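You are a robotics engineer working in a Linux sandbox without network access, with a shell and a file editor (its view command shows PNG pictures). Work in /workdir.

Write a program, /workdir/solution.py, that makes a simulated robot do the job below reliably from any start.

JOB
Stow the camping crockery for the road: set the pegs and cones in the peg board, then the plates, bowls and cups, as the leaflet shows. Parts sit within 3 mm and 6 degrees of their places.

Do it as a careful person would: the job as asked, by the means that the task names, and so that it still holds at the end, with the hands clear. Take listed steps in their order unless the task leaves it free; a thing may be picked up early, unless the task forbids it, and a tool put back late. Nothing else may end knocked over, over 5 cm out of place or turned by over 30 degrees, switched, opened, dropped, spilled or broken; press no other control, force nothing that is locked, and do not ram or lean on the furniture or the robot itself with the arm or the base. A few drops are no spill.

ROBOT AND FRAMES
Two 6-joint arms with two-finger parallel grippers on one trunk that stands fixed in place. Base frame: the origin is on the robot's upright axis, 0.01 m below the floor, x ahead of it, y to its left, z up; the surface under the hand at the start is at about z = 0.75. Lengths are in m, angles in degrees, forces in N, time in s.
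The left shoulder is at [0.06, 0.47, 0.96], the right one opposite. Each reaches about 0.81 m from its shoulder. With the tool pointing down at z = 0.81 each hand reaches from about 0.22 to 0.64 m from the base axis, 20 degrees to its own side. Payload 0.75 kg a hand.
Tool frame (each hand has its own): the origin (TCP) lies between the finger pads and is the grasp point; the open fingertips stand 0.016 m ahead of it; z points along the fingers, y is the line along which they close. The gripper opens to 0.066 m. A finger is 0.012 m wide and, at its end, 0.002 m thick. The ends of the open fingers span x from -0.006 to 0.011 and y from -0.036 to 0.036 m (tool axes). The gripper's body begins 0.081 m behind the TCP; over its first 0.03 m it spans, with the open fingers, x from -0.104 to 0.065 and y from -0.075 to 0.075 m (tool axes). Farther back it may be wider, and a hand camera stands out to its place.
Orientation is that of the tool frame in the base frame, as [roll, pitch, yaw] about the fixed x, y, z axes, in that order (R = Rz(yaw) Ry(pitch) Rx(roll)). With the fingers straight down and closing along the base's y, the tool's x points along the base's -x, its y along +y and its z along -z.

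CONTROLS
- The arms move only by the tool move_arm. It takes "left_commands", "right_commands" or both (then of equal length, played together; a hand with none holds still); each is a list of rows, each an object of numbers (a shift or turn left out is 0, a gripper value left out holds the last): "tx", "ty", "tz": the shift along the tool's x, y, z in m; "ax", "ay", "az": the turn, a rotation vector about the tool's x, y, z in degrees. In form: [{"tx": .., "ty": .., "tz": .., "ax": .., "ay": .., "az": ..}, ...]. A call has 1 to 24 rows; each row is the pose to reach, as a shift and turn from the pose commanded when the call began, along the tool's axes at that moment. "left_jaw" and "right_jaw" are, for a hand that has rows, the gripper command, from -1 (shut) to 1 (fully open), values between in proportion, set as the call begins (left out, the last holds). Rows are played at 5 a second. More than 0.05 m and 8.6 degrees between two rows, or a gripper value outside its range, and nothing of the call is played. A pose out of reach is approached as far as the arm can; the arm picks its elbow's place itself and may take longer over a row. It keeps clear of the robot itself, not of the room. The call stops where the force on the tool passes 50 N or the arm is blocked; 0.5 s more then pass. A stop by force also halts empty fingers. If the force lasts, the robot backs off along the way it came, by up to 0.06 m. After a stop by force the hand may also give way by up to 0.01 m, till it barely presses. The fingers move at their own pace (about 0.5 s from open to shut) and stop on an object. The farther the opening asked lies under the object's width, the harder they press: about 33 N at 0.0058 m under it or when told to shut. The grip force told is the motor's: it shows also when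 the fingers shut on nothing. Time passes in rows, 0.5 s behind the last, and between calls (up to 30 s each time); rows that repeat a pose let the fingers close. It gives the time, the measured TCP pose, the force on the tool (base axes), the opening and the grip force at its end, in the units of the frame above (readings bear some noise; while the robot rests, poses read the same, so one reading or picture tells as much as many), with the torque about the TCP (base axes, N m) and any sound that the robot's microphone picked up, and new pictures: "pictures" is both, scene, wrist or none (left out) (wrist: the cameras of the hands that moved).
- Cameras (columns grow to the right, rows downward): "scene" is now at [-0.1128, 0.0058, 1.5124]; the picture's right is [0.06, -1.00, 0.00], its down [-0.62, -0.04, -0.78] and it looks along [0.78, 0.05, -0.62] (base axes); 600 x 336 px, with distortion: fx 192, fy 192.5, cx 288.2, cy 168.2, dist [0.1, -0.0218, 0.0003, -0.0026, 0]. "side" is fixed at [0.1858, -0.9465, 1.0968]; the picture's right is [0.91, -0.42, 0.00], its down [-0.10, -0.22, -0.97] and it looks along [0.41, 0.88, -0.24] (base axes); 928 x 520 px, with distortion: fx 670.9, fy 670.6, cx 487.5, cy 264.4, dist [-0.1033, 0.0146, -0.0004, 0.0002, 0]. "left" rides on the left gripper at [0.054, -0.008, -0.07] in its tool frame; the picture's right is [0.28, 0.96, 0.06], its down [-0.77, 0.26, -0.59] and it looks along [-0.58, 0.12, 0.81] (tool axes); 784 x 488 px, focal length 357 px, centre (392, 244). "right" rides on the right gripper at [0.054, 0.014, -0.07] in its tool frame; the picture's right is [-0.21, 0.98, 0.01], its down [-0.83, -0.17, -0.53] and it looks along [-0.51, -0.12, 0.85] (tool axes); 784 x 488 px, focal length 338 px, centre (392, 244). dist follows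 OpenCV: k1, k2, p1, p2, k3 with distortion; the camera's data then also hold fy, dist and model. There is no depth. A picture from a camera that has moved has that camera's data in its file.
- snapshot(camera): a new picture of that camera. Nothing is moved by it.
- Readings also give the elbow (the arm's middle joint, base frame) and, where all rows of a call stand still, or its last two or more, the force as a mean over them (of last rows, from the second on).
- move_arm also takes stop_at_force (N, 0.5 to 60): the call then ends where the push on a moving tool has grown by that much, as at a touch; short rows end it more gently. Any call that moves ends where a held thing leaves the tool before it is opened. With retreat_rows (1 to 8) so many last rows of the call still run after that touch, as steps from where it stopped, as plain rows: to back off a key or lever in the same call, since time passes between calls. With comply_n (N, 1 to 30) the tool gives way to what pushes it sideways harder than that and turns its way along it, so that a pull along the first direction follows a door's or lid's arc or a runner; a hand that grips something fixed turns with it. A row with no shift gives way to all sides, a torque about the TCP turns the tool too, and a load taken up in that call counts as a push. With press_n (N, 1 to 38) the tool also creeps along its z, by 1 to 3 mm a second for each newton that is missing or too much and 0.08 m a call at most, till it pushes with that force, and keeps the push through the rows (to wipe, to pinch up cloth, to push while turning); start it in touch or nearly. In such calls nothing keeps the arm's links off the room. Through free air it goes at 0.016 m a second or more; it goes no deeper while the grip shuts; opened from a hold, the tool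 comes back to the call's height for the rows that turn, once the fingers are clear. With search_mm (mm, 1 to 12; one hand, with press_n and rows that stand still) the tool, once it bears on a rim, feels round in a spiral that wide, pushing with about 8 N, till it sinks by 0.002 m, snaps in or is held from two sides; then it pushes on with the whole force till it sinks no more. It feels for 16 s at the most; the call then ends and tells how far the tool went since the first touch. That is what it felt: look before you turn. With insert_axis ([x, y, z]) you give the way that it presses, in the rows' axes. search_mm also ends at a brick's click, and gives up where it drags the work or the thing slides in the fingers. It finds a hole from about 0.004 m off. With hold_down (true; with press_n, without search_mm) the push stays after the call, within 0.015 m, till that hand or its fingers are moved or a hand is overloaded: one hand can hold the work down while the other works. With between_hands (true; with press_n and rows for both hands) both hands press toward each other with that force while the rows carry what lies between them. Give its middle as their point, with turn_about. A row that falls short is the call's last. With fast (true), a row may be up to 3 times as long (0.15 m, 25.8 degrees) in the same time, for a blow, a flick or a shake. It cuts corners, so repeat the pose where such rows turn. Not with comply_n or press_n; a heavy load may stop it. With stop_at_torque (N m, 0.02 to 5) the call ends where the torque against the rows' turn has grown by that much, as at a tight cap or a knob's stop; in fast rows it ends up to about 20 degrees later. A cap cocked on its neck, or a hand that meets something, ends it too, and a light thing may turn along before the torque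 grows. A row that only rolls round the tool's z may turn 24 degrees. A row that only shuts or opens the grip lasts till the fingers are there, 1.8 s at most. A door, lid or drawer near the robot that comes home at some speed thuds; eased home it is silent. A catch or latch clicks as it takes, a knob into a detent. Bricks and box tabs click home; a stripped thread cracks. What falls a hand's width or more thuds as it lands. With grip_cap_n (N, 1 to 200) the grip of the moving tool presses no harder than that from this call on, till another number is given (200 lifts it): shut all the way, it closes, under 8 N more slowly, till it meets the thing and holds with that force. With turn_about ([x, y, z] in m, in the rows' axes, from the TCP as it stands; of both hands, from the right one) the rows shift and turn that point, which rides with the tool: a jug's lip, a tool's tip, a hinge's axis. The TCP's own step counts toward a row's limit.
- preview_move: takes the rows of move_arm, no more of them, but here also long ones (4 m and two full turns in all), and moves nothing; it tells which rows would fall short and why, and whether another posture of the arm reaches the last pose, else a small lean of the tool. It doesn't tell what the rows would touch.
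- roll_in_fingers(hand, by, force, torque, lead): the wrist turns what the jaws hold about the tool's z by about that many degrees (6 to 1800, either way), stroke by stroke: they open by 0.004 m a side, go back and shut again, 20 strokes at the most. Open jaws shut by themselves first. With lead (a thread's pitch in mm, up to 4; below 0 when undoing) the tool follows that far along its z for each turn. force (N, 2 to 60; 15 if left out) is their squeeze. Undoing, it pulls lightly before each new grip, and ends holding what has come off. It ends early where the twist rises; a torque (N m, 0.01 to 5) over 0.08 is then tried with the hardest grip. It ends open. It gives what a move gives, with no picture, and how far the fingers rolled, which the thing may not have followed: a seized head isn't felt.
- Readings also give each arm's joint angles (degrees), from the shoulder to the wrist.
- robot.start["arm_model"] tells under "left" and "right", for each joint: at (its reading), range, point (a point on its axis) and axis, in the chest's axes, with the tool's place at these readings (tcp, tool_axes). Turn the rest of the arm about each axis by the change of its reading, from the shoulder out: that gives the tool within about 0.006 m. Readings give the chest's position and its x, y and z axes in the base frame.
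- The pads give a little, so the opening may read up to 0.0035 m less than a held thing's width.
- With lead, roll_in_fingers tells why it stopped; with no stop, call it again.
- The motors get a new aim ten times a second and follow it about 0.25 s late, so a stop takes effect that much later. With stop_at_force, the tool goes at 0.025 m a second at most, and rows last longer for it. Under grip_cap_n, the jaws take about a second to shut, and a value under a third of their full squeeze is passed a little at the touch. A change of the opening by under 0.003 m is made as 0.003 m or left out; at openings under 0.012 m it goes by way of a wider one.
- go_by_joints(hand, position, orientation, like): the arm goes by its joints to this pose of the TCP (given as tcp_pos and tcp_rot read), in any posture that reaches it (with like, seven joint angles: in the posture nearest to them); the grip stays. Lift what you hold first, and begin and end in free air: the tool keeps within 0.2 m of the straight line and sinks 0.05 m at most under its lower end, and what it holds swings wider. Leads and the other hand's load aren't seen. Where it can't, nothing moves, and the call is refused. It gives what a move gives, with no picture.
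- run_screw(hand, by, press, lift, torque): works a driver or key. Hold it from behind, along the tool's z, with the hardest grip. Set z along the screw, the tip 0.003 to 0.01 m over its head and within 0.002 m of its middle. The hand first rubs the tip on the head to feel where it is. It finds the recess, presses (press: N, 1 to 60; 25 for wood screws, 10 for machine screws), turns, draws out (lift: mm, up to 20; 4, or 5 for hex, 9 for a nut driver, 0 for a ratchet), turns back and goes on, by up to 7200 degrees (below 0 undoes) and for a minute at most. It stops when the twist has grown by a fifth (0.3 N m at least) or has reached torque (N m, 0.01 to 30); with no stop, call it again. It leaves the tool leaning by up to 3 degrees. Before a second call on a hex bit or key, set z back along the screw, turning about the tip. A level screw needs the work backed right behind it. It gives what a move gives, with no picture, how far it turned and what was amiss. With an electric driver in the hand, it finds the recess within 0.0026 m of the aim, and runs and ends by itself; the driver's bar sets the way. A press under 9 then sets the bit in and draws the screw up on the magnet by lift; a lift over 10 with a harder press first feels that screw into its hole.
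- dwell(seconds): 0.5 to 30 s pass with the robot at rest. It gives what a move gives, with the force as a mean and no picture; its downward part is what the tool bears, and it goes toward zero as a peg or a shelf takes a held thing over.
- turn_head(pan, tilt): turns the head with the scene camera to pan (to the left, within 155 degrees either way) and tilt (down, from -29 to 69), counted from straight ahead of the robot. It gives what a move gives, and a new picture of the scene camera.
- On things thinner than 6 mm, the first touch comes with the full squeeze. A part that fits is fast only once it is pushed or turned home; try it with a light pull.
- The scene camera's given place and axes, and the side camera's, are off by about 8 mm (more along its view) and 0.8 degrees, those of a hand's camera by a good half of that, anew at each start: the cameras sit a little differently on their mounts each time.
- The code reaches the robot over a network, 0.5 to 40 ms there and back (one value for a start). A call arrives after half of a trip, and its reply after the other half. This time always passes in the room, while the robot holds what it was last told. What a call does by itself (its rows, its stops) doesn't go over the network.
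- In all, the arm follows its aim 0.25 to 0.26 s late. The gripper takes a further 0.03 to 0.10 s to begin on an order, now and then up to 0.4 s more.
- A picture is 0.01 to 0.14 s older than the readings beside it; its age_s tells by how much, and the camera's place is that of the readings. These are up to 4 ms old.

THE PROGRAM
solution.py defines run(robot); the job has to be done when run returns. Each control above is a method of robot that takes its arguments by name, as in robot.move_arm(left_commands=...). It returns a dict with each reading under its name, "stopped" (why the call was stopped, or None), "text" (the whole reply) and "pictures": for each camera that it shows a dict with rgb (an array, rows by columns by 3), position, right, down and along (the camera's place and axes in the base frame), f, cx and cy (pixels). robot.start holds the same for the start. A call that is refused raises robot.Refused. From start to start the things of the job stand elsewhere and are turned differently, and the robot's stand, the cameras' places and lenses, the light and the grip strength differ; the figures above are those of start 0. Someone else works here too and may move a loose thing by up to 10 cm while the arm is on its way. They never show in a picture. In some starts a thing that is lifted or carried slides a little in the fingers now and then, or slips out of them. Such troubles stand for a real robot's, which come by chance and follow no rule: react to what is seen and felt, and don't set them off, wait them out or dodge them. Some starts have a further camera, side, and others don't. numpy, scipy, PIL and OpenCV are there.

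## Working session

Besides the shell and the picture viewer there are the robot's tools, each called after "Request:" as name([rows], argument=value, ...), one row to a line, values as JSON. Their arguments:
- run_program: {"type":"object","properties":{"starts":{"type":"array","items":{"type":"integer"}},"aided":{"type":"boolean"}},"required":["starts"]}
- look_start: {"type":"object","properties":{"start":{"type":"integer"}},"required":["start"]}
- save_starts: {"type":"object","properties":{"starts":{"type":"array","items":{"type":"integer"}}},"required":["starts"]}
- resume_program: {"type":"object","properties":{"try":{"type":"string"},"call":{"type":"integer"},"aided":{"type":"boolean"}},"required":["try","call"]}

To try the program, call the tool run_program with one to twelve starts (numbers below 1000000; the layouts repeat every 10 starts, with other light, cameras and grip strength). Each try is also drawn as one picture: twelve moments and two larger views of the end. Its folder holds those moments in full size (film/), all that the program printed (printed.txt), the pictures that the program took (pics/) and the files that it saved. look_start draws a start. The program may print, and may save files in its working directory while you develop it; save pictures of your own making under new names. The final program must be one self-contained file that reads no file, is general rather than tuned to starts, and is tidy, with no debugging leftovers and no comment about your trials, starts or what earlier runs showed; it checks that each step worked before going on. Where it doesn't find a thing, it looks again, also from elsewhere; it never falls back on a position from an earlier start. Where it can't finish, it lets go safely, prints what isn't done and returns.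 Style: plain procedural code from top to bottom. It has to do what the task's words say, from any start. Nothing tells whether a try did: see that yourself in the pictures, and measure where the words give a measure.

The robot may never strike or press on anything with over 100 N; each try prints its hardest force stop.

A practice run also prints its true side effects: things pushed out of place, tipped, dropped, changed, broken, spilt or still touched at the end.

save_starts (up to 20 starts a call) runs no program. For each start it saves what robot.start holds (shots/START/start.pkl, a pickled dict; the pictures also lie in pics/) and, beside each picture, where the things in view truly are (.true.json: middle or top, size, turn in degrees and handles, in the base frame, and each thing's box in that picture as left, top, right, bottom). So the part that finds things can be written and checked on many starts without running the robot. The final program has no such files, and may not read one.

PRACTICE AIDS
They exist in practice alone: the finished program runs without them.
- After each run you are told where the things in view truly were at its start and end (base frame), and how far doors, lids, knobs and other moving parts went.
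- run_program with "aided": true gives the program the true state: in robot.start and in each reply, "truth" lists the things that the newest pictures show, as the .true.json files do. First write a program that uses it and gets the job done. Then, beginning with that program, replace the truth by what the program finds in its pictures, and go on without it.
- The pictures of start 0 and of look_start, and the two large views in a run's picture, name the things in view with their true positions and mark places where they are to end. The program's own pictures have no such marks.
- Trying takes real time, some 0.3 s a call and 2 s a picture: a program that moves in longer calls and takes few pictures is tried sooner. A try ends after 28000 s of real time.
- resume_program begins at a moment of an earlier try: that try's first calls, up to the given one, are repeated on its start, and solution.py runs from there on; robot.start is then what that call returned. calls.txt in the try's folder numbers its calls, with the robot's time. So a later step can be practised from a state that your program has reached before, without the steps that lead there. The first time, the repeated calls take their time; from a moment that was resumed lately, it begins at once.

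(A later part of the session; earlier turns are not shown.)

View /workdir/v/scenes0.png

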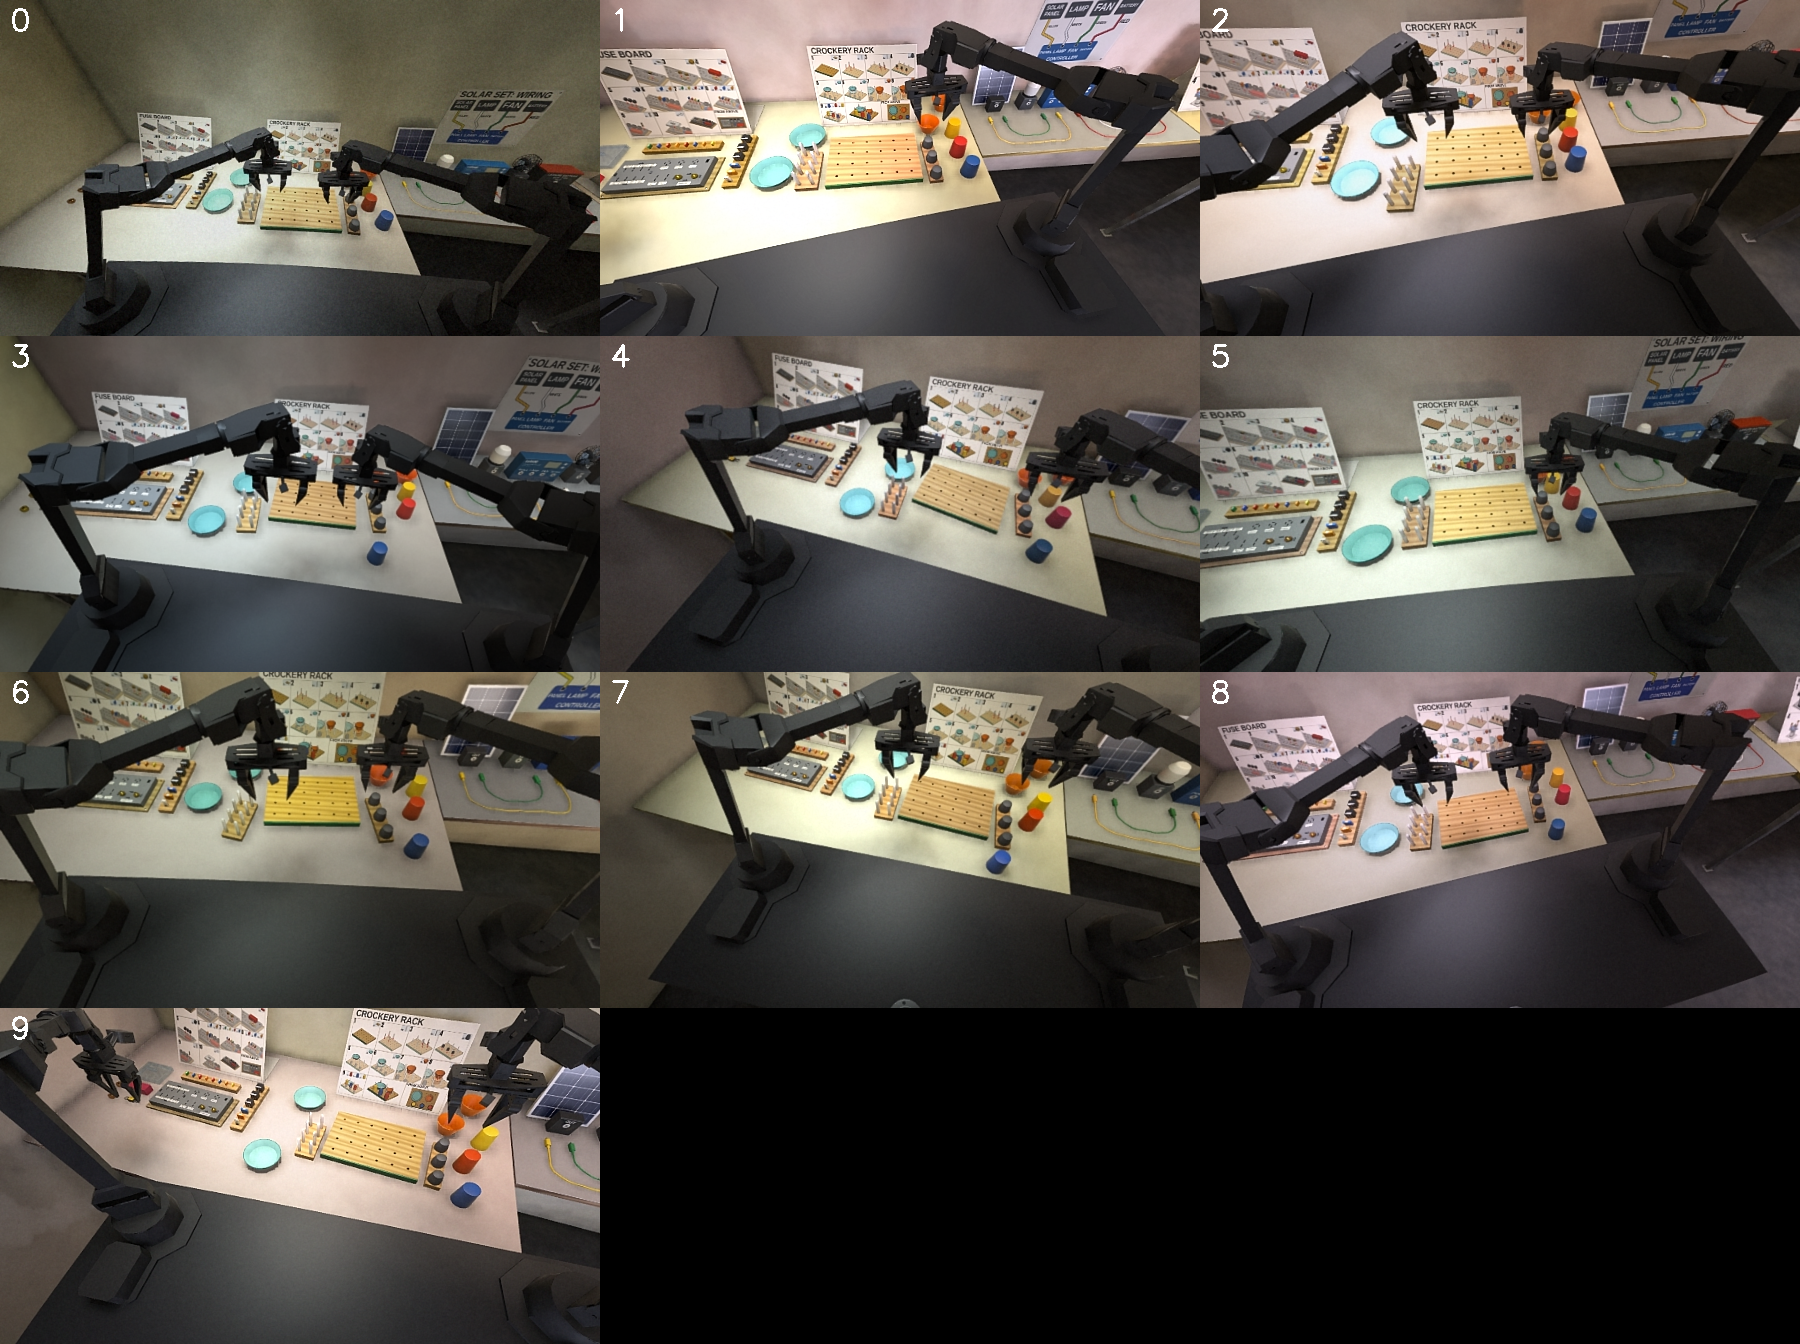

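View /workdir/v/sides0.png

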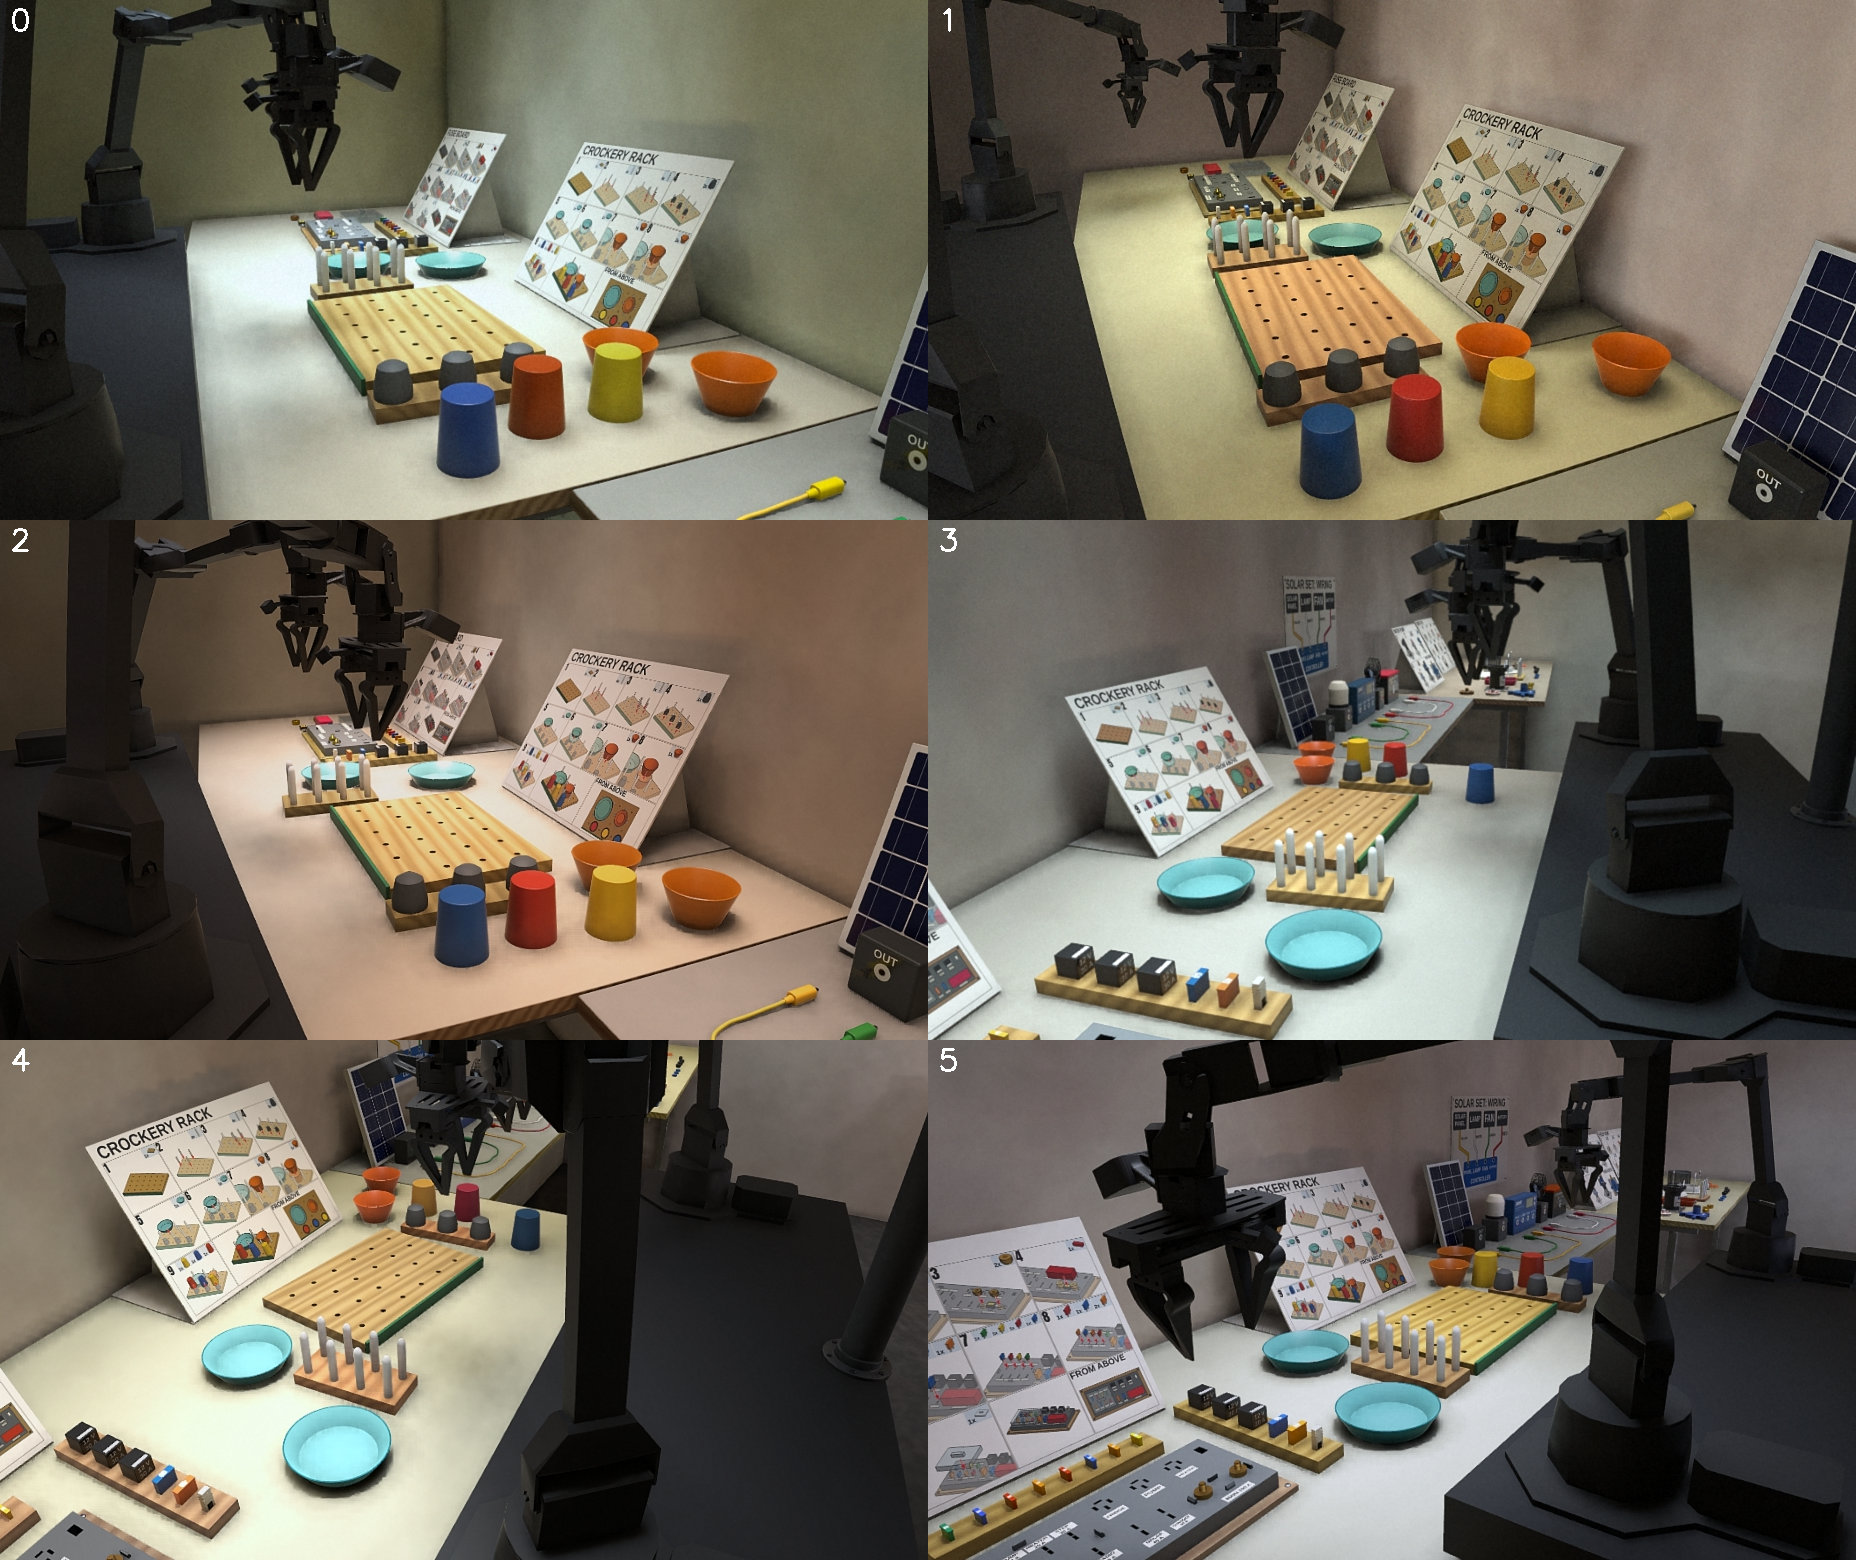

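```bash
cd /workdir; python3 -c "
import json,glob
for s in [0,3,4,5,6,8,10,13,14,15,16,18]:
    seen={}
    for f in glob.glob(f'shots/{s}/pics/*.true.json'):
        for t in json.load(open(f))['things']:
            seen[(t['name'],tuple(t['centre']))]=t
    print('---',s)
    np_=0
    for k,t in sorted(seen.items()):
        if t['name']=='crockery peg':
            np_+=1
            if np_>1: continue
        print({a:b for a,b in t.items() if a!='box'})
" | sed "s/'//g" | head -150
```

```text
--- 0
{name: camping cup, centre: [0.415, -0.4, 0.787], size: [0.063, 0.063, 0.074], yaw: -59.0, tilt: 180, foot_top_z: [0.75, 0.823]}
{name: camping cup, centre: [0.512, -0.363, 0.787], size: [0.063, 0.063, 0.074], yaw: -95.0, tilt: 180, foot_top_z: [0.75, 0.823]}
{name: camping cup, centre: [0.61, -0.37, 0.787], size: [0.063, 0.063, 0.074], yaw: -87.0, tilt: 180, foot_top_z: [0.75, 0.823]}
{name: camping plate, centre: [0.502, 0.372, 0.764], size: [0.143, 0.143, 0.028], yaw: -92.0, tilt: 0, foot_top_z: [0.75, 0.778]}
{name: crockery peg, centre: [0.4, 0.189, 0.798], size: [0.013, 0.013, 0.086], yaw: -90.0, tilt: 0, foot_top_z: [0.755, 0.84]}
{name: cup cone, centre: [0.381, -0.266, 0.782], size: [0.045, 0.045, 0.055], yaw: -94.0, tilt: 0, foot_top_z: [0.755, 0.81]}
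{name: cup cone, centre: [0.458, -0.271, 0.782], size: [0.045, 0.045, 0.055], yaw: -94.0, tilt: 0, foot_top_z: [0.755, 0.81]}
{name: cup cone, centre: [0.534, -0.277, 0.782], size: [0.045, 0.045, 0.055], yaw: -94.0, tilt: 0, foot_top_z: [0.755, 0.81]}
{name: peg board, centre: [0.483, -0.034, 0.761], size: [0.357, 0.251, 0.023], yaw: -90.0, tilt: 0, foot_top_z: [0.75, 0.773]}
--- 3
{name: camping cup, centre: [0.333, -0.197, 0.782], size: [0.058, 0.058, 0.067], yaw: -113.0, tilt: 180, foot_top_z: [0.749, 0.816]}
{name: camping cup, centre: [0.545, -0.318, 0.782], size: [0.058, 0.058, 0.067], yaw: -99.0, tilt: 180, foot_top_z: [0.749, 0.816]}
{name: camping cup, centre: [0.636, -0.331, 0.782], size: [0.058, 0.058, 0.067], yaw: -85.0, tilt: 180, foot_top_z: [0.749, 0.816]}
{name: camping plate, centre: [0.397, 0.41, 0.761], size: [0.13, 0.13, 0.026], yaw: -102.0, tilt: 0, foot_top_z: [0.749, 0.774]}
{name: crockery peg, centre: [0.384, 0.283, 0.792], size: [0.012, 0.012, 0.078], yaw: -84.0, tilt: 0, foot_top_z: [0.753, 0.831]}
{name: cup cone, centre: [0.461, -0.215, 0.778], size: [0.041, 0.041, 0.05], yaw: -84.0, tilt: 0, foot_top_z: [0.753, 0.803]}
{name: cup cone, centre: [0.53, -0.207, 0.778], size: [0.041, 0.041, 0.05], yaw: -84.0, tilt: 0, foot_top_z: [0.753, 0.803]}
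{name: cup cone, centre: [0.6, -0.2, 0.778], size: [0.041, 0.041, 0.05], yaw: -84.0, tilt: 0, foot_top_z: [0.753, 0.803]}
{name: peg board, centre: [0.551, 0.032, 0.759], size: [0.325, 0.229, 0.021], yaw: -89.0, tilt: 0, foot_top_z: [0.749, 0.77]}
--- 4
{name: camping cup, centre: [0.35, -0.289, 0.783], size: [0.059, 0.059, 0.068], yaw: -124.0, tilt: 180, foot_top_z: [0.749, 0.817]}
{name: camping cup, centre: [0.507, -0.361, 0.783], size: [0.059, 0.059, 0.068], yaw: -99.0, tilt: 180, foot_top_z: [0.749, 0.817]}
{name: camping cup, centre: [0.602, -0.342, 0.783], size: [0.059, 0.059, 0.068], yaw: -94.0, tilt: 180, foot_top_z: [0.749, 0.817]}
{name: camping plate, centre: [0.376, 0.357, 0.762], size: [0.132, 0.132, 0.026], yaw: -98.0, tilt: 0, foot_top_z: [0.749, 0.775]}
{name: crockery peg, centre: [0.364, 0.248, 0.793], size: [0.012, 0.012, 0.079], yaw: -89.0, tilt: 0, foot_top_z: [0.754, 0.833]}
{name: cup cone, centre: [0.433, -0.253, 0.779], size: [0.042, 0.042, 0.051], yaw: -89.0, tilt: 0, foot_top_z: [0.754, 0.805]}
{name: cup cone, centre: [0.504, -0.252, 0.779], size: [0.042, 0.042, 0.051], yaw: -89.0, tilt: 0, foot_top_z: [0.754, 0.805]}
{name: cup cone, centre: [0.575, -0.251, 0.779], size: [0.042, 0.042, 0.051], yaw: -89.0, tilt: 0, foot_top_z: [0.754, 0.805]}
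{name: peg board, centre: [0.534, -0.023, 0.76], size: [0.33, 0.232, 0.022], yaw: -100.0, tilt: 0, foot_top_z: [0.749, 0.771]}
--- 5
{name: camping cup, centre: [0.42, -0.357, 0.785], size: [0.065, 0.065, 0.076], yaw: -62.0, tilt: 180, foot_top_z: [0.747, 0.823]}
{name: camping cup, centre: [0.532, -0.333, 0.785], size: [0.065, 0.065, 0.076], yaw: -79.0, tilt: 180, foot_top_z: [0.747, 0.823]}
{name: camping cup, centre: [0.626, -0.277, 0.785], size: [0.065, 0.065, 0.076], yaw: -87.0, tilt: 180, foot_top_z: [0.747, 0.823]}
{name: camping plate, centre: [0.401, 0.396, 0.762], size: [0.147, 0.147, 0.029], yaw: -91.0, tilt: 0, foot_top_z: [0.747, 0.776]}
{name: crockery peg, centre: [0.394, 0.275, 0.797], size: [0.013, 0.013, 0.088], yaw: -87.0, tilt: 0, foot_top_z: [0.753, 0.841]}
{name: cup cone, centre: [0.388, -0.228, 0.781], size: [0.046, 0.046, 0.057], yaw: -86.0, tilt: 0, foot_top_z: [0.753, 0.809]}
{name: cup cone, centre: [0.466, -0.223, 0.781], size: [0.046, 0.046, 0.057], yaw: -86.0, tilt: 0, foot_top_z: [0.753, 0.809]}
{name: cup cone, centre: [0.545, -0.217, 0.781], size: [0.046, 0.046, 0.057], yaw: -86.0, tilt: 0, foot_top_z: [0.753, 0.809]}
{name: peg board, centre: [0.516, 0.014, 0.759], size: [0.368, 0.258, 0.024], yaw: -87.0, tilt: 0, foot_top_z: [0.747, 0.772]}
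--- 6
{name: camping cup, centre: [0.35, -0.355, 0.774], size: [0.059, 0.059, 0.068], yaw: -86.0, tilt: 180, foot_top_z: [0.74, 0.808]}
{name: camping cup, centre: [0.505, -0.377, 0.774], size: [0.059, 0.059, 0.068], yaw: -101.0, tilt: 180, foot_top_z: [0.74, 0.808]}
{name: camping cup, centre: [0.61, -0.409, 0.774], size: [0.059, 0.059, 0.068], yaw: -123.0, tilt: 180, foot_top_z: [0.74, 0.808]}
{name: camping plate, centre: [0.542, 0.368, 0.753], size: [0.133, 0.133, 0.026], yaw: -102.0, tilt: 0, foot_top_z: [0.74, 0.766]}
{name: crockery peg, centre: [0.38, 0.212, 0.785], size: [0.012, 0.012, 0.08], yaw: -102.0, tilt: 0, foot_top_z: [0.745, 0.824]}
{name: cup cone, centre: [0.402, -0.271, 0.77], size: [0.042, 0.042, 0.051], yaw: -81.0, tilt: 0, foot_top_z: [0.745, 0.796]}
{name: cup cone, centre: [0.472, -0.261, 0.77], size: [0.042, 0.042, 0.051], yaw: -81.0, tilt: 0, foot_top_z: [0.745, 0.796]}
{name: cup cone, centre: [0.542, -0.25, 0.77], size: [0.042, 0.042, 0.051], yaw: -81.0, tilt: 0, foot_top_z: [0.745, 0.796]}
{name: peg board, centre: [0.553, -0.026, 0.751], size: [0.332, 0.233, 0.022], yaw: -88.0, tilt: 0, foot_top_z: [0.74, 0.762]}
--- 8
{name: camping cup, centre: [0.311, -0.304, 0.78], size: [0.06, 0.06, 0.07], yaw: -103.0, tilt: 180, foot_top_z: [0.745, 0.815]}
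{name: camping cup, centre: [0.472, -0.393, 0.78], size: [0.06, 0.06, 0.07], yaw: -75.0, tilt: 180, foot_top_z: [0.745, 0.815]}
{name: camping cup, centre: [0.574, -0.404, 0.78], size: [0.06, 0.06, 0.07], yaw: -108.0, tilt: 180, foot_top_z: [0.745, 0.815]}
{name: camping plate, centre: [0.453, 0.351, 0.759], size: [0.136, 0.136, 0.027], yaw: -110.0, tilt: 0, foot_top_z: [0.745, 0.772]}
{name: crockery peg, centre: [0.382, 0.188, 0.791], size: [0.012, 0.012, 0.081], yaw: -97.0, tilt: 0, foot_top_z: [0.75, 0.832]}
{name: cup cone, centre: [0.403, -0.268, 0.776], size: [0.043, 0.043, 0.052], yaw: -99.0, tilt: 0, foot_top_z: [0.75, 0.803]}
{name: cup cone, centre: [0.475, -0.279, 0.776], size: [0.043, 0.043, 0.052], yaw: -99.0, tilt: 0, foot_top_z: [0.75, 0.803]}
{name: cup cone, centre: [0.547, -0.289, 0.776], size: [0.043, 0.043, 0.052], yaw: -99.0, tilt: 0, foot_top_z: [0.75, 0.803]}
{name: peg board, centre: [0.468, -0.038, 0.757], size: [0.339, 0.239, 0.022], yaw: -91.0, tilt: 0, foot_top_z: [0.745, 0.768]}
--- 10
{name: camping cup, centre: [0.415, -0.4, 0.787], size: [0.063, 0.063, 0.074], yaw: -59.0, tilt: 180, foot_top_z: [0.75, 0.823]}
{name: camping cup, centre: [0.512, -0.363, 0.787], size: [0.063, 0.063, 0.074], yaw: -95.0, tilt: 180, foot_top_z: [0.75, 0.823]}
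{name: camping cup, centre: [0.61, -0.37, 0.787], size: [0.063, 0.063, 0.074], yaw: -87.0, tilt: 180, foot_top_z: [0.75, 0.823]}
{name: camping plate, centre: [0.502, 0.372, 0.764], size: [0.143, 0.143, 0.028], yaw: -92.0, tilt: 0, foot_top_z: [0.75, 0.778]}
{name: crockery peg, centre: [0.4, 0.189, 0.798], size: [0.013, 0.013, 0.086], yaw: -90.0, tilt: 0, foot_top_z: [0.755, 0.84]}
{name: cup cone, centre: [0.381, -0.266, 0.782], size: [0.045, 0.045, 0.055], yaw: -94.0, tilt: 0, foot_top_z: [0.755, 0.81]}
{name: cup cone, centre: [0.458, -0.271, 0.782], size: [0.045, 0.045, 0.055], yaw: -94.0, tilt: 0, foot_top_z: [0.755, 0.81]}
{name: cup cone, centre: [0.534, -0.277, 0.782], size: [0.045, 0.045, 0.055], yaw: -94.0, tilt: 0, foot_top_z: [0.755, 0.81]}
{name: peg board, centre: [0.483, -0.034, 0.761], size: [0.357, 0.251, 0.023], yaw: -90.0, tilt: 0, foot_top_z: [0.75, 0.773]}
--- 13
{name: camping cup, centre: [0.333, -0.197, 0.782], size: [0.058, 0.058, 0.067], yaw: -113.0, tilt: 180, foot_top_z: [0.749, 0.816]}
{name: camping cup, centre: [0.545, -0.318, 0.782], size: [0.058, 0.058, 0.067], yaw: -99.0, tilt: 180, foot_top_z: [0.749, 0.816]}
{name: camping cup, centre: [0.636, -0.331, 0.782], size: [0.058, 0.058, 0.067], yaw: -85.0, tilt: 180, foot_top_z: [0.749, 0.816]}
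{name: camping plate, centre: [0.397, 0.41, 0.761], size: [0.13, 0.13, 0.026], yaw: -102.0, tilt: 0, foot_top_z: [0.749, 0.774]}
{name: crockery peg, centre: [0.384, 0.283, 0.792], size: [0.012, 0.012, 0.078], yaw: -84.0, tilt: 0, foot_top_z: [0.753, 0.831]}
{name: cup cone, centre: [0.461, -0.215, 0.778], size: [0.041, 0.041, 0.05], yaw: -84.0, tilt: 0, foot_top_z: [0.753, 0.803]}
{name: cup cone, centre: [0.53, -0.207, 0.778], size: [0.041, 0.041, 0.05], yaw: -84.0, tilt: 0, foot_top_z: [0.753, 0.803]}
{name: cup cone, centre: [0.6, -0.2, 0.778], size: [0.041, 0.041, 0.05], yaw: -84.0, tilt: 0, foot_top_z: [0.753, 0.803]}
{name: peg board, centre: [0.551, 0.032, 0.759], size: [0.325, 0.229, 0.021], yaw: -89.0, tilt: 0, foot_top_z: [0.749, 0.77]}
--- 14
{name: camping cup, centre: [0.35, -0.289, 0.783], size: [0.059, 0.059, 0.068], yaw: -124.0, tilt: 180, foot_top_z: [0.749, 0.817]}
{name: camping cup, centre: [0.507, -0.361, 0.783], size: [0.059, 0.059, 0.068], yaw: -99.0, tilt: 180, foot_top_z: [0.749, 0.817]}
{name: camping cup, centre: [0.602, -0.342, 0.783], size: [0.059, 0.059, 0.068], yaw: -94.0, tilt: 180, foot_top_z: [0.749, 0.817]}
{name: camping plate, centre: [0.376, 0.357, 0.762], size: [0.132, 0.132, 0.026], yaw: -98.0, tilt: 0, foot_top_z: [0.749, 0.775]}
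{name: crockery peg, centre: [0.364, 0.248, 0.793], size: [0.012, 0.012, 0.079], yaw: -89.0, tilt: 0, foot_top_z: [0.754, 0.833]}
{name: cup cone, centre: [0.433, -0.253, 0.779], size: [0.042, 0.042, 0.051], yaw: -89.0, tilt: 0, foot_top_z: [0.754, 0.805]}
{name: cup cone, centre: [0.504, -0.252, 0.779], size: [0.042, 0.042, 0.051], yaw: -89.0, tilt: 0, foot_top_z: [0.754, 0.805]}
{name: cup cone, centre: [0.575, -0.251, 0.779], size: [0.042, 0.042, 0.051], yaw: -89.0, tilt: 0, foot_top_z: [0.754, 0.805]}
{name: peg board, centre: [0.534, -0.023, 0.76], size: [0.33, 0.232, 0.022], yaw: -100.0, tilt: 0, foot_top_z: [0.749, 0.771]}
--- 15
{name: camping cup, centre: [0.42, -0.357, 0.785], size: [0.065, 0.065, 0.076], yaw: -62.0, tilt: 180, foot_top_z: [0.747, 0.823]}
{name: camping cup, centre: [0.532, -0.333, 0.785], size: [0.065, 0.065, 0.076], yaw: -79.0, tilt: 180, foot_top_z: [0.747, 0.823]}
{name: camping cup, centre: [0.626, -0.277, 0.785], size: [0.065, 0.065, 0.076], yaw: -87.0, tilt: 180, foot_top_z: [0.747, 0.823]}
{name: camping plate, centre: [0.401, 0.396, 0.762], size: [0.147, 0.147, 0.029], yaw: -91.0, tilt: 0, foot_top_z: [0.747, 0.776]}
{name: crockery peg, centre: [0.394, 0.275, 0.797], size: [0.013, 0.013, 0.088], yaw: -87.0, tilt: 0, foot_top_z: [0.753, 0.841]}
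{name: cup cone, centre: [0.388, -0.228, 0.781], size: [0.046, 0.046, 0.057], yaw: -86.0, tilt: 0, foot_top_z: [0.753, 0.809]}
{name: cup cone, centre: [0.466, -0.223, 0.781], size: [0.046, 0.046, 0.057], yaw: -86.0, tilt: 0, foot_top_z: [0.753, 0.809]}
{name: cup cone, centre: [0.545, -0.217, 0.781], size: [0.046, 0.046, 0.057], yaw: -86.0, tilt: 0, foot_top_z: [0.753, 0.809]}
{name: peg board, centre: [0.516, 0.014, 0.759], size: [0.368, 0.258, 0.024], yaw: -87.0, tilt: 0, foot_top_z: [0.747, 0.772]}
--- 16
{name: camping cup, centre: [0.35, -0.355, 0.774], size: [0.059, 0.059, 0.068], yaw: -86.0, tilt: 180, foot_top_z: [0.74, 0.808]}
{name: camping cup, centre: [0.505, -0.377, 0.774], size: [0.059, 0.059, 0.068], yaw: -101.0, tilt: 180, foot_top_z: [0.74, 0.808]}
{name: camping cup, centre: [0.61, -0.409, 0.774], size: [0.059, 0.059, 0.068], yaw: -123.0, tilt: 180, foot_top_z: [0.74, 0.808]}
{name: camping plate, centre: [0.542, 0.368, 0.753], size: [0.133, 0.133, 0.026], yaw: -102.0, tilt: 0, foot_top_z: [0.74, 0.766]}
{name: crockery peg, centre: [0.38, 0.212, 0.785], size: [0.012, 0.012, 0.08], yaw: -102.0, tilt: 0, foot_top_z: [0.745, 0.824]}
{name: cup cone, centre: [0.402, -0.271, 0.77], size: [0.042, 0.042, 0.051], yaw: -81.0, tilt: 0, foot_top_z: [0.745, 0.796]}
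{name: cup cone, centre: [0.472, -0.261, 0.77], size: [0.042, 0.042, 0.051], yaw: -81.0, tilt: 0, foot_top_z: [0.745, 0.796]}
{name: cup cone, centre: [0.542, -0.25, 0.77], size: [0.042, 0.042, 0.051], yaw: -81.0, tilt: 0, foot_top_z: [0.745, 0.796]}
{name: peg board, centre: [0.553, -0.026, 0.751], size: [0.332, 0.233, 0.022], yaw: -88.0, tilt: 0, foot_top_z: [0.74, 0.762]}
--- 18
{name: camping cup, centre: [0.31, -0.305, 0.78], size: [0.06, 0.06, 0.07], yaw: -103.0, tilt: 180, foot_top_z: [0.745, 0.815]}
{name: camping cup, centre: [0.472, -0.393, 0.78], size: [0.06, 0.06, 0.07], yaw: -75.0, tilt: 180, foot_top_z: [0.745, 0.815]}
{name: camping cup, centre: [0.574, -0.405, 0.78], size: [0.06, 0.06, 0.07], yaw: -108.0, tilt: 180, foot_top_z: [0.745, 0.815]}
{name: camping plate, centre: [0.453, 0.351, 0.759], size: [0.136, 0.136, 0.027], yaw: -110.0, tilt: 0, foot_top_z: [0.745, 0.772]}
{name: crockery peg, centre: [0.382, 0.187, 0.791], size: [0.012, 0.012, 0.081], yaw: -97.0, tilt: 0, foot_top_z: [0.75, 0.832]}
{name: cup cone, centre: [0.403, -0.268, 0.776], size: [0.043, 0.043, 0.052], yaw: -99.0, tilt: 0, foot_top_z: [0.75, 0.803]}
{name: cup cone, centre: [0.475, -0.279, 0.776], size: [0.043, 0.043, 0.052], yaw: -99.0, tilt: 0, foot_top_z: [0.75, 0.803]}
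{name: cup cone, centre: [0.547, -0.29, 0.776], size: [0.043, 0.043, 0.052], yaw: -99.0, tilt: 0, foot_top_z: [0.75, 0.803]}
{name: peg board, centre: [0.468, -0.038, 0.757], size: [0.339, 0.239, 0.022], yaw: -91.0, tilt: 0, foot_top_z: [0.745, 0.768]}
```

Request:
look_start(start=1)

```text
time_s: 0.0
left_tcp_pos: [0.3593, 0.672, 0.9673]
left_tcp_rot: [-179.1, -1.5, -179.9]
left_wrist_force: [-0.4, -0.3, -0.8]
left_moment: [0.0, -0.03, -0.04]
left_finger_gap: 0.066
left_gripper_force: 0.2
left_joint angles: [-33.9, 4.0, 0.0, 103.1, -0.1, 74.6, -33.8]
left_elbow: [0.127, 0.5151, 1.2551]
right_tcp_pos: [0.3571, -0.2172, 1.0653]
right_tcp_rot: [-179.3, -0.7, -179.8]
right_wrist_force: [0.4, 0.0, -0.2]
right_moment: [0.01, 0.06, -0.02]
right_finger_gap: 0.066
right_gripper_force: 0.0
right_joint angles: [40.5, 6.6, 0.0, 80.7, -0.1, 93.7, 40.2]
right_elbow: [0.1311, -0.4089, 1.251]
chest position: [-0.0001, 0.0, 0.9601]
chest axes: [[1.0, 0.0001, 0.0], [-0.0001, 1.0, 0.0], [0.0, 0.0, 1.0]]
head pan, tilt: [-12.0, 52.3]
pictures: runs/002_start1/pics/000_scene.png, runs/002_start1/pics/000_right.png, runs/002_start1/pics/000_left.png, runs/002_start1/pics/000_side.png
```

View /workdir/runs/002_start1/pics/000_right.png

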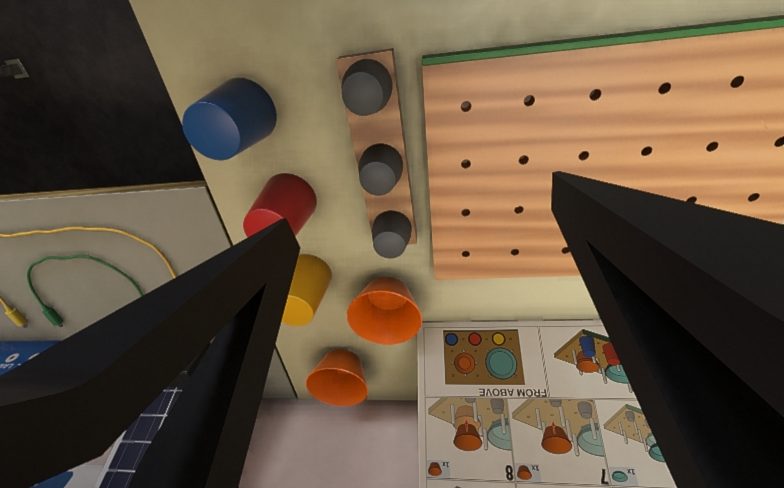

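```bash
cd /workdir; ls -R runs | head; python3 -c "
import pickle, cv2, numpy as np
d=pickle.load(open('shots/2/start.pkl','rb'))
im=d['pictures']['side']['rgb'][:,:,::-1]
cv2.imwrite('v/a.png',cv2.resize(im[110:460,320:780],None,fx=3.5,fy=3.5,interpolation=cv2.INTER_CUBIC))
"
```

```text
runs:
002_start1

runs/002_start1:
pics

runs/002_start1/pics:
000_left.json
000_left.png
000_right.json
```

View /workdir/v/a.png

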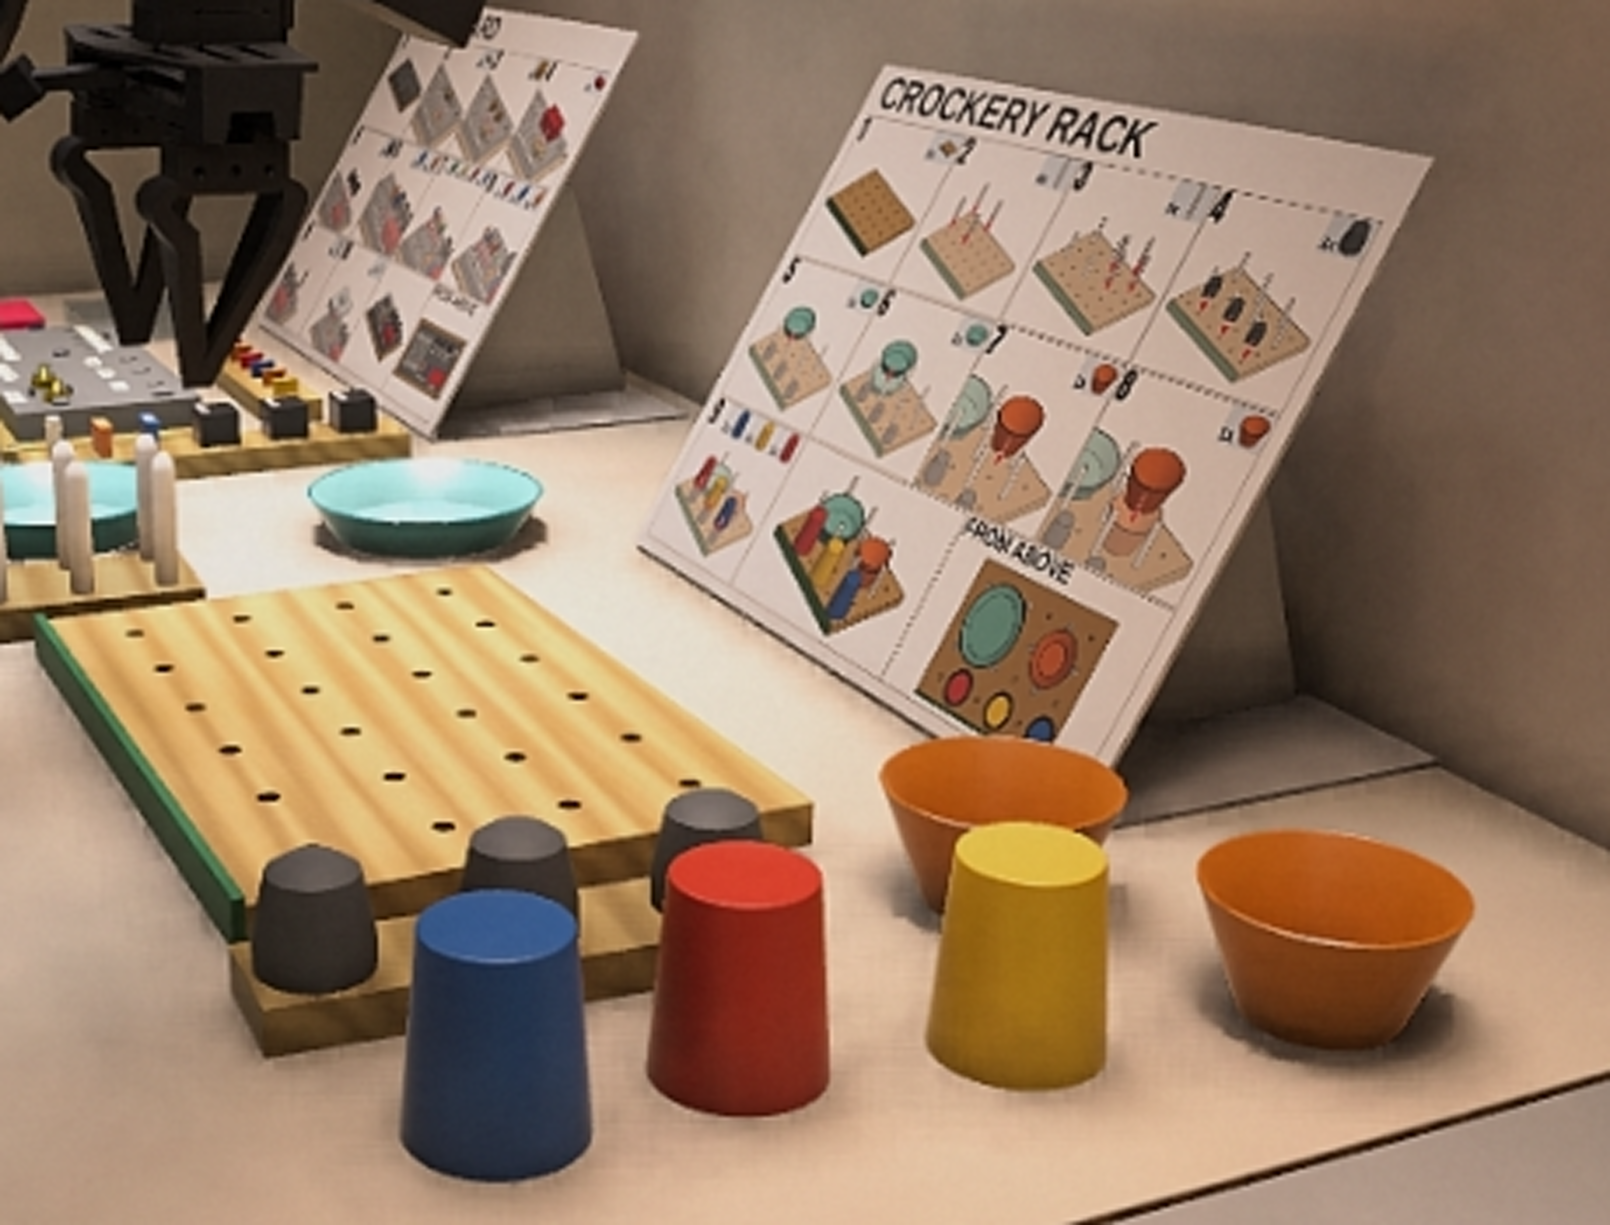

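```bash
cd /workdir; cat > solution.py <<'EOF'
import numpy as np, time, os, sys
from scipy.spatial.transform import Rotation as Rot

def pose(r, h):
    T = np.eye(4); T[:3,3] = r[h+'_tcp_pos']; T[:3,:3] = Rot.from_euler('xyz', r[h+'_tcp_rot'], degrees=True).as_matrix(); return T
def tool(p, az, tilt, roll=0):
    T = np.eye(4); T[:3,3] = p
    T[:3,:3] = (Rot.from_euler('z', az, degrees=True)*Rot.from_euler('y', 180-tilt, degrees=True)*Rot.from_euler('z', roll, degrees=True)).as_matrix(); return T
def rows(A, B, step=0.04, turn=7):
    D = np.linalg.inv(A) @ B
    rv = Rot.from_matrix(D[:3,:3]).as_rotvec(degrees=True)
    n = int(max(1, np.ceil(np.linalg.norm(D[:3,3])/step), np.ceil(np.linalg.norm(rv)/turn)))
    return [dict(zip(['tx','ty','tz','ax','ay','az'], map(float, np.r_[D[:3,3], rv]*k/n))) for k in range(1,n+1)]
def run(robot):
    print(os.getcwd(), sys.version, [a for a in dir(robot) if not a.startswith('_')])
    r = robot.start
    print(r.get('truth'))
    cmd = {h: pose(r,h) for h in ('left','right')}
    print(robot.preview_move(right_commands=[{'tx':0.0}])['text'])
    print(robot.preview_move(right_commands=[{'tx':-0.5}]))
    def go(h, T, **k):
        t=time.time()
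        r = robot.move_arm(**{h+'_commands': rows(cmd[h], T)}, **k); cmd[h] = T
        E = np.linalg.inv(T) @ pose(r,h)
        print(h, r['time_s'], 'err', np.round((pose(r,h)[:3,3]-T[:3,3])*1000,1), np.round(Rot.from_matrix(E[:3,:3]).as_rotvec(degrees=True),2), r[h+'_wrist_force'], r[h+'_joint angles'], r['stopped'], round(time.time()-t,2))
        return r
    r = go('left', tool([0.35,0.45,1.05], 0, 10)); print(r['text'])
    r = go('right', tool([0.55,-0.15,0.98], 30, 30), pictures='wrist'); print(r['text']); print(r.get('truth'))
    r = go('right', tool([0.66,-0.13,0.97], 30, 55), pictures='both')
    r = go('right', tool([0.68,-0.13,0.88], 30, 55), pictures='wrist'); print(r.get('truth'))
    r = go('right', tool([0.68,-0.08,1.0], 30, 70), pictures='wrist')
    r = go('right', tool([0.6,-0.3,0.98], 15, 20), pictures='wrist'); print(r.get('truth'))
    r = go('right', tool([0.4,-0.4,1.05], 0, 0), pictures='wrist', right_jaw=-1)
    r = go('left', tool([0.6,0.25,0.98], -20, 30), pictures='wrist'); print(r.get('truth'))
    r = go('left', tool([0.7,0.08,1.0], -30, 70), pictures='wrist')
    r = go('left', tool([0.68,0.08,0.92], -30, 60), pictures='wrist')
    r = go('left', tool([0.4,0.4,1.05], 0, 0), pictures='both', left_jaw=-1)
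    r = robot.snapshot(camera='side'); print(r['text'], r.keys())
EOF
```

```text
(no output)
```

Request:
run_program(starts=[0], aided=true)

```text
start 0: the program ran to its end; ended at 21 s after 14 calls; force stops 0; side effects: none; picture: runs/003_start0/film.png
truly, at the start (base frame, m): peg board middle [0.483, -0.034, 0.761], turned -90.0 degrees; crockery peg middle [0.4, 0.235, 0.798], turned -90.0 degrees; crockery peg middle [0.4, 0.189, 0.798], turned -90.0 degrees; crockery peg middle [0.446, 0.235, 0.798], turned -90.0 degrees; crockery peg middle [0.445, 0.189, 0.798], turned -90.0 degrees; crockery peg middle [0.492, 0.235, 0.798], turned -90.0 degrees; crockery peg middle [0.491, 0.189, 0.798], turned -90.0 degrees; crockery peg middle [0.537, 0.234, 0.798], turned -90.0 degrees; crockery peg middle [0.537, 0.188, 0.798], turned -90.0 degrees; cup cone middle [0.381, -0.266, 0.782], turned -94.0 degrees; camping cup middle [0.61, -0.37, 0.787], turned -87.0 degrees; cup cone middle [0.458, -0.271, 0.782], turned -94.0 degrees; camping cup middle [0.512, -0.363, 0.787], turned -95.0 degrees; cup cone middle [0.534, -0.277, 0.782], turned -94.0 degrees; camping cup middle [0.415, -0.4, 0.787], turned -59.0 degrees; camping plate middle [0.502, 0.372, 0.764], turned -92.0 degrees
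truly, at the end (base frame, m): peg board middle [0.483, -0.034, 0.761], turned -90.0 degrees; crockery peg middle [0.4, 0.235, 0.798], turned -90.0 degrees; crockery peg middle [0.4, 0.189, 0.798], turned -90.0 degrees; crockery peg middle [0.446, 0.235, 0.798], turned -90.0 degrees; crockery peg middle [0.445, 0.189, 0.798], turned -90.0 degrees; crockery peg middle [0.492, 0.235, 0.798], turned -90.0 degrees; crockery peg middle [0.491, 0.189, 0.798], turned -90.0 degrees; crockery peg middle [0.537, 0.234, 0.798], turned -90.0 degrees; crockery peg middle [0.537, 0.188, 0.798], turned -90.0 degrees; cup cone middle [0.381, -0.266, 0.782], turned -94.0 degrees; camping cup middle [0.61, -0.37, 0.787], turned -87.0 degrees; cup cone middle [0.458, -0.271, 0.782], turned -94.0 degrees; camping cup middle [0.512, -0.363, 0.787], turned -95.0 degrees; cup cone middle [0.534, -0.277, 0.782], turned -94.0 degrees; camping cup middle [0.415, -0.4, 0.787], turned -59.0 degrees; camping plate middle [0.502, 0.372, 0.764], turned -92.0 degrees
 0.013, 0.086], 'yaw': -90.0, 'tilt': 0, 'foot_top_z': [0.755, 0.84]}, {'name': 'crockery peg', 'centre': [0.4, 0.189, 0.798], 'size': [0.013, 0.013, 0.086], 'yaw': -90.0, 'tilt': 0, 'foot_top_z': [0.755, 0.84]}, {'name': 'crockery peg', 'centre': [0.446, 0.235, 0.798], 'size': [0.013, 0.013, 0.086], 'yaw': -90.0, 'tilt': 0, 'foot_top_z': [0.755, 0.84]}, {'name': 'crockery peg', 'centre': [0.445, 0.189, 0.798], 'size': [0.013, 0.013, 0.086], 'yaw': -90.0, 'tilt': 0, 'foot_top_z': [0.755, 0.84]}, {'name': 'crockery peg', 'centre': [0.492, 0.235, 0.798], 'size': [0.013, 0.013, 0.086], 'yaw': -90.0, 'tilt': 0, 'foot_top_z': [0.755, 0.84]}, {'name': 'crockery peg', 'centre': [0.491, 0.189, 0.798], 'size': [0.013, 0.013, 0.086], 'yaw': -90.0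, 'tilt': 0, 'foot_top_z': [0.755, 0.84]}, {'name': 'crockery peg', 'centre': [0.537, 0.234, 0.798], 'size': [0.013, 0.013, 0.086], 'yaw': -90.0, 'tilt': 0, 'foot_top_z': [0.755, 0.84]}, {'name': 'crockery peg', 'centre': [0.537, 0.188, 0.798], 'size': [0.013, 0.013, 0.086], 'yaw': -90.0, 'tilt': 0, 'foot_top_z': [0.755, 0.84]}, {'name': 'cup cone', 'centre': [0.381, -0.266, 0.782], 'size': [0.045, 0.045, 0.055], 'yaw': -94.0, 'tilt': 0, 'foot_top_z': [0.755, 0.81]}, {'name': 'camping cup', 'centre': [0.61, -0.37, 0.787], 'size': [0.063, 0.063, 0.074], 'yaw': -87.0, 'tilt': 180, 'foot_top_z': [0.75, 0.823]}, {'name': 'cup cone', 'centre': [0.458, -0.271, 0.782], 'size': [0.045, 0.045, 0.055], 'yaw': -94.0, 'tilt': 0, 'foot_top_z': [0.755, 0.81]}, {'name': 'camping cup', 'centre': [0.512, -0.363, 0.787], 'size': [0.063, 0.063, 0.074], 'yaw': -95.0, 'tilt': 180, 'foot_top_z': [0.75, 0.823]}, {'name': 'cup cone', 'centre': [0.534, -0.277, 0.782], 'size': [0.045, 0.045, 0.055], 'yaw': -94.0, 'tilt': 0, 'foot_top_z': [0.755, 0.81]}, {'name': 'camping cup', 'centre': [0.415, -0.4, 0.787], 'size': [0.063, 0.063, 0.074], 'yaw': -59.0, 'tilt': 180, 'foot_top_z': [0.75, 0.823]}, {'name': 'camping plate', 'centre': [0.502, 0.372, 0.764], 'size': [0.143, 0.143, 0.028], 'yaw': -92.0, 'tilt': 0, 'foot_top_z': [0.75, 0.778]}]
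left 16.4 err [-1.5  1.8 -4.1] [ 0.24  0.88 -0.82] [-14.1, 9.3, 0.4] [31.7, 48.6, 0.0, 50.4, -6.5, 12.0, 7.8] None 1.38
left 17.6 err [ 0.2 -1.1  4. ] [ 0.23 -0.7  -0.49] [1.4, 0.5, 3.8] [32.8, 50.9, 0.0, 54.8, -9.5, 13.8, 11.0] None 0.97
left 20.5 err [ 0.8 -1.9 -5.9] [ 0.8  0.2 -0. ] [9.4, -2.4, 1.5] [11.5, -2.0, 0.0, 95.5, 0.8, 86.6, 11.4] None 2.1
taken dict_keys(['stopped', 'text', 'taken', 'truth', 'pictures'])
```

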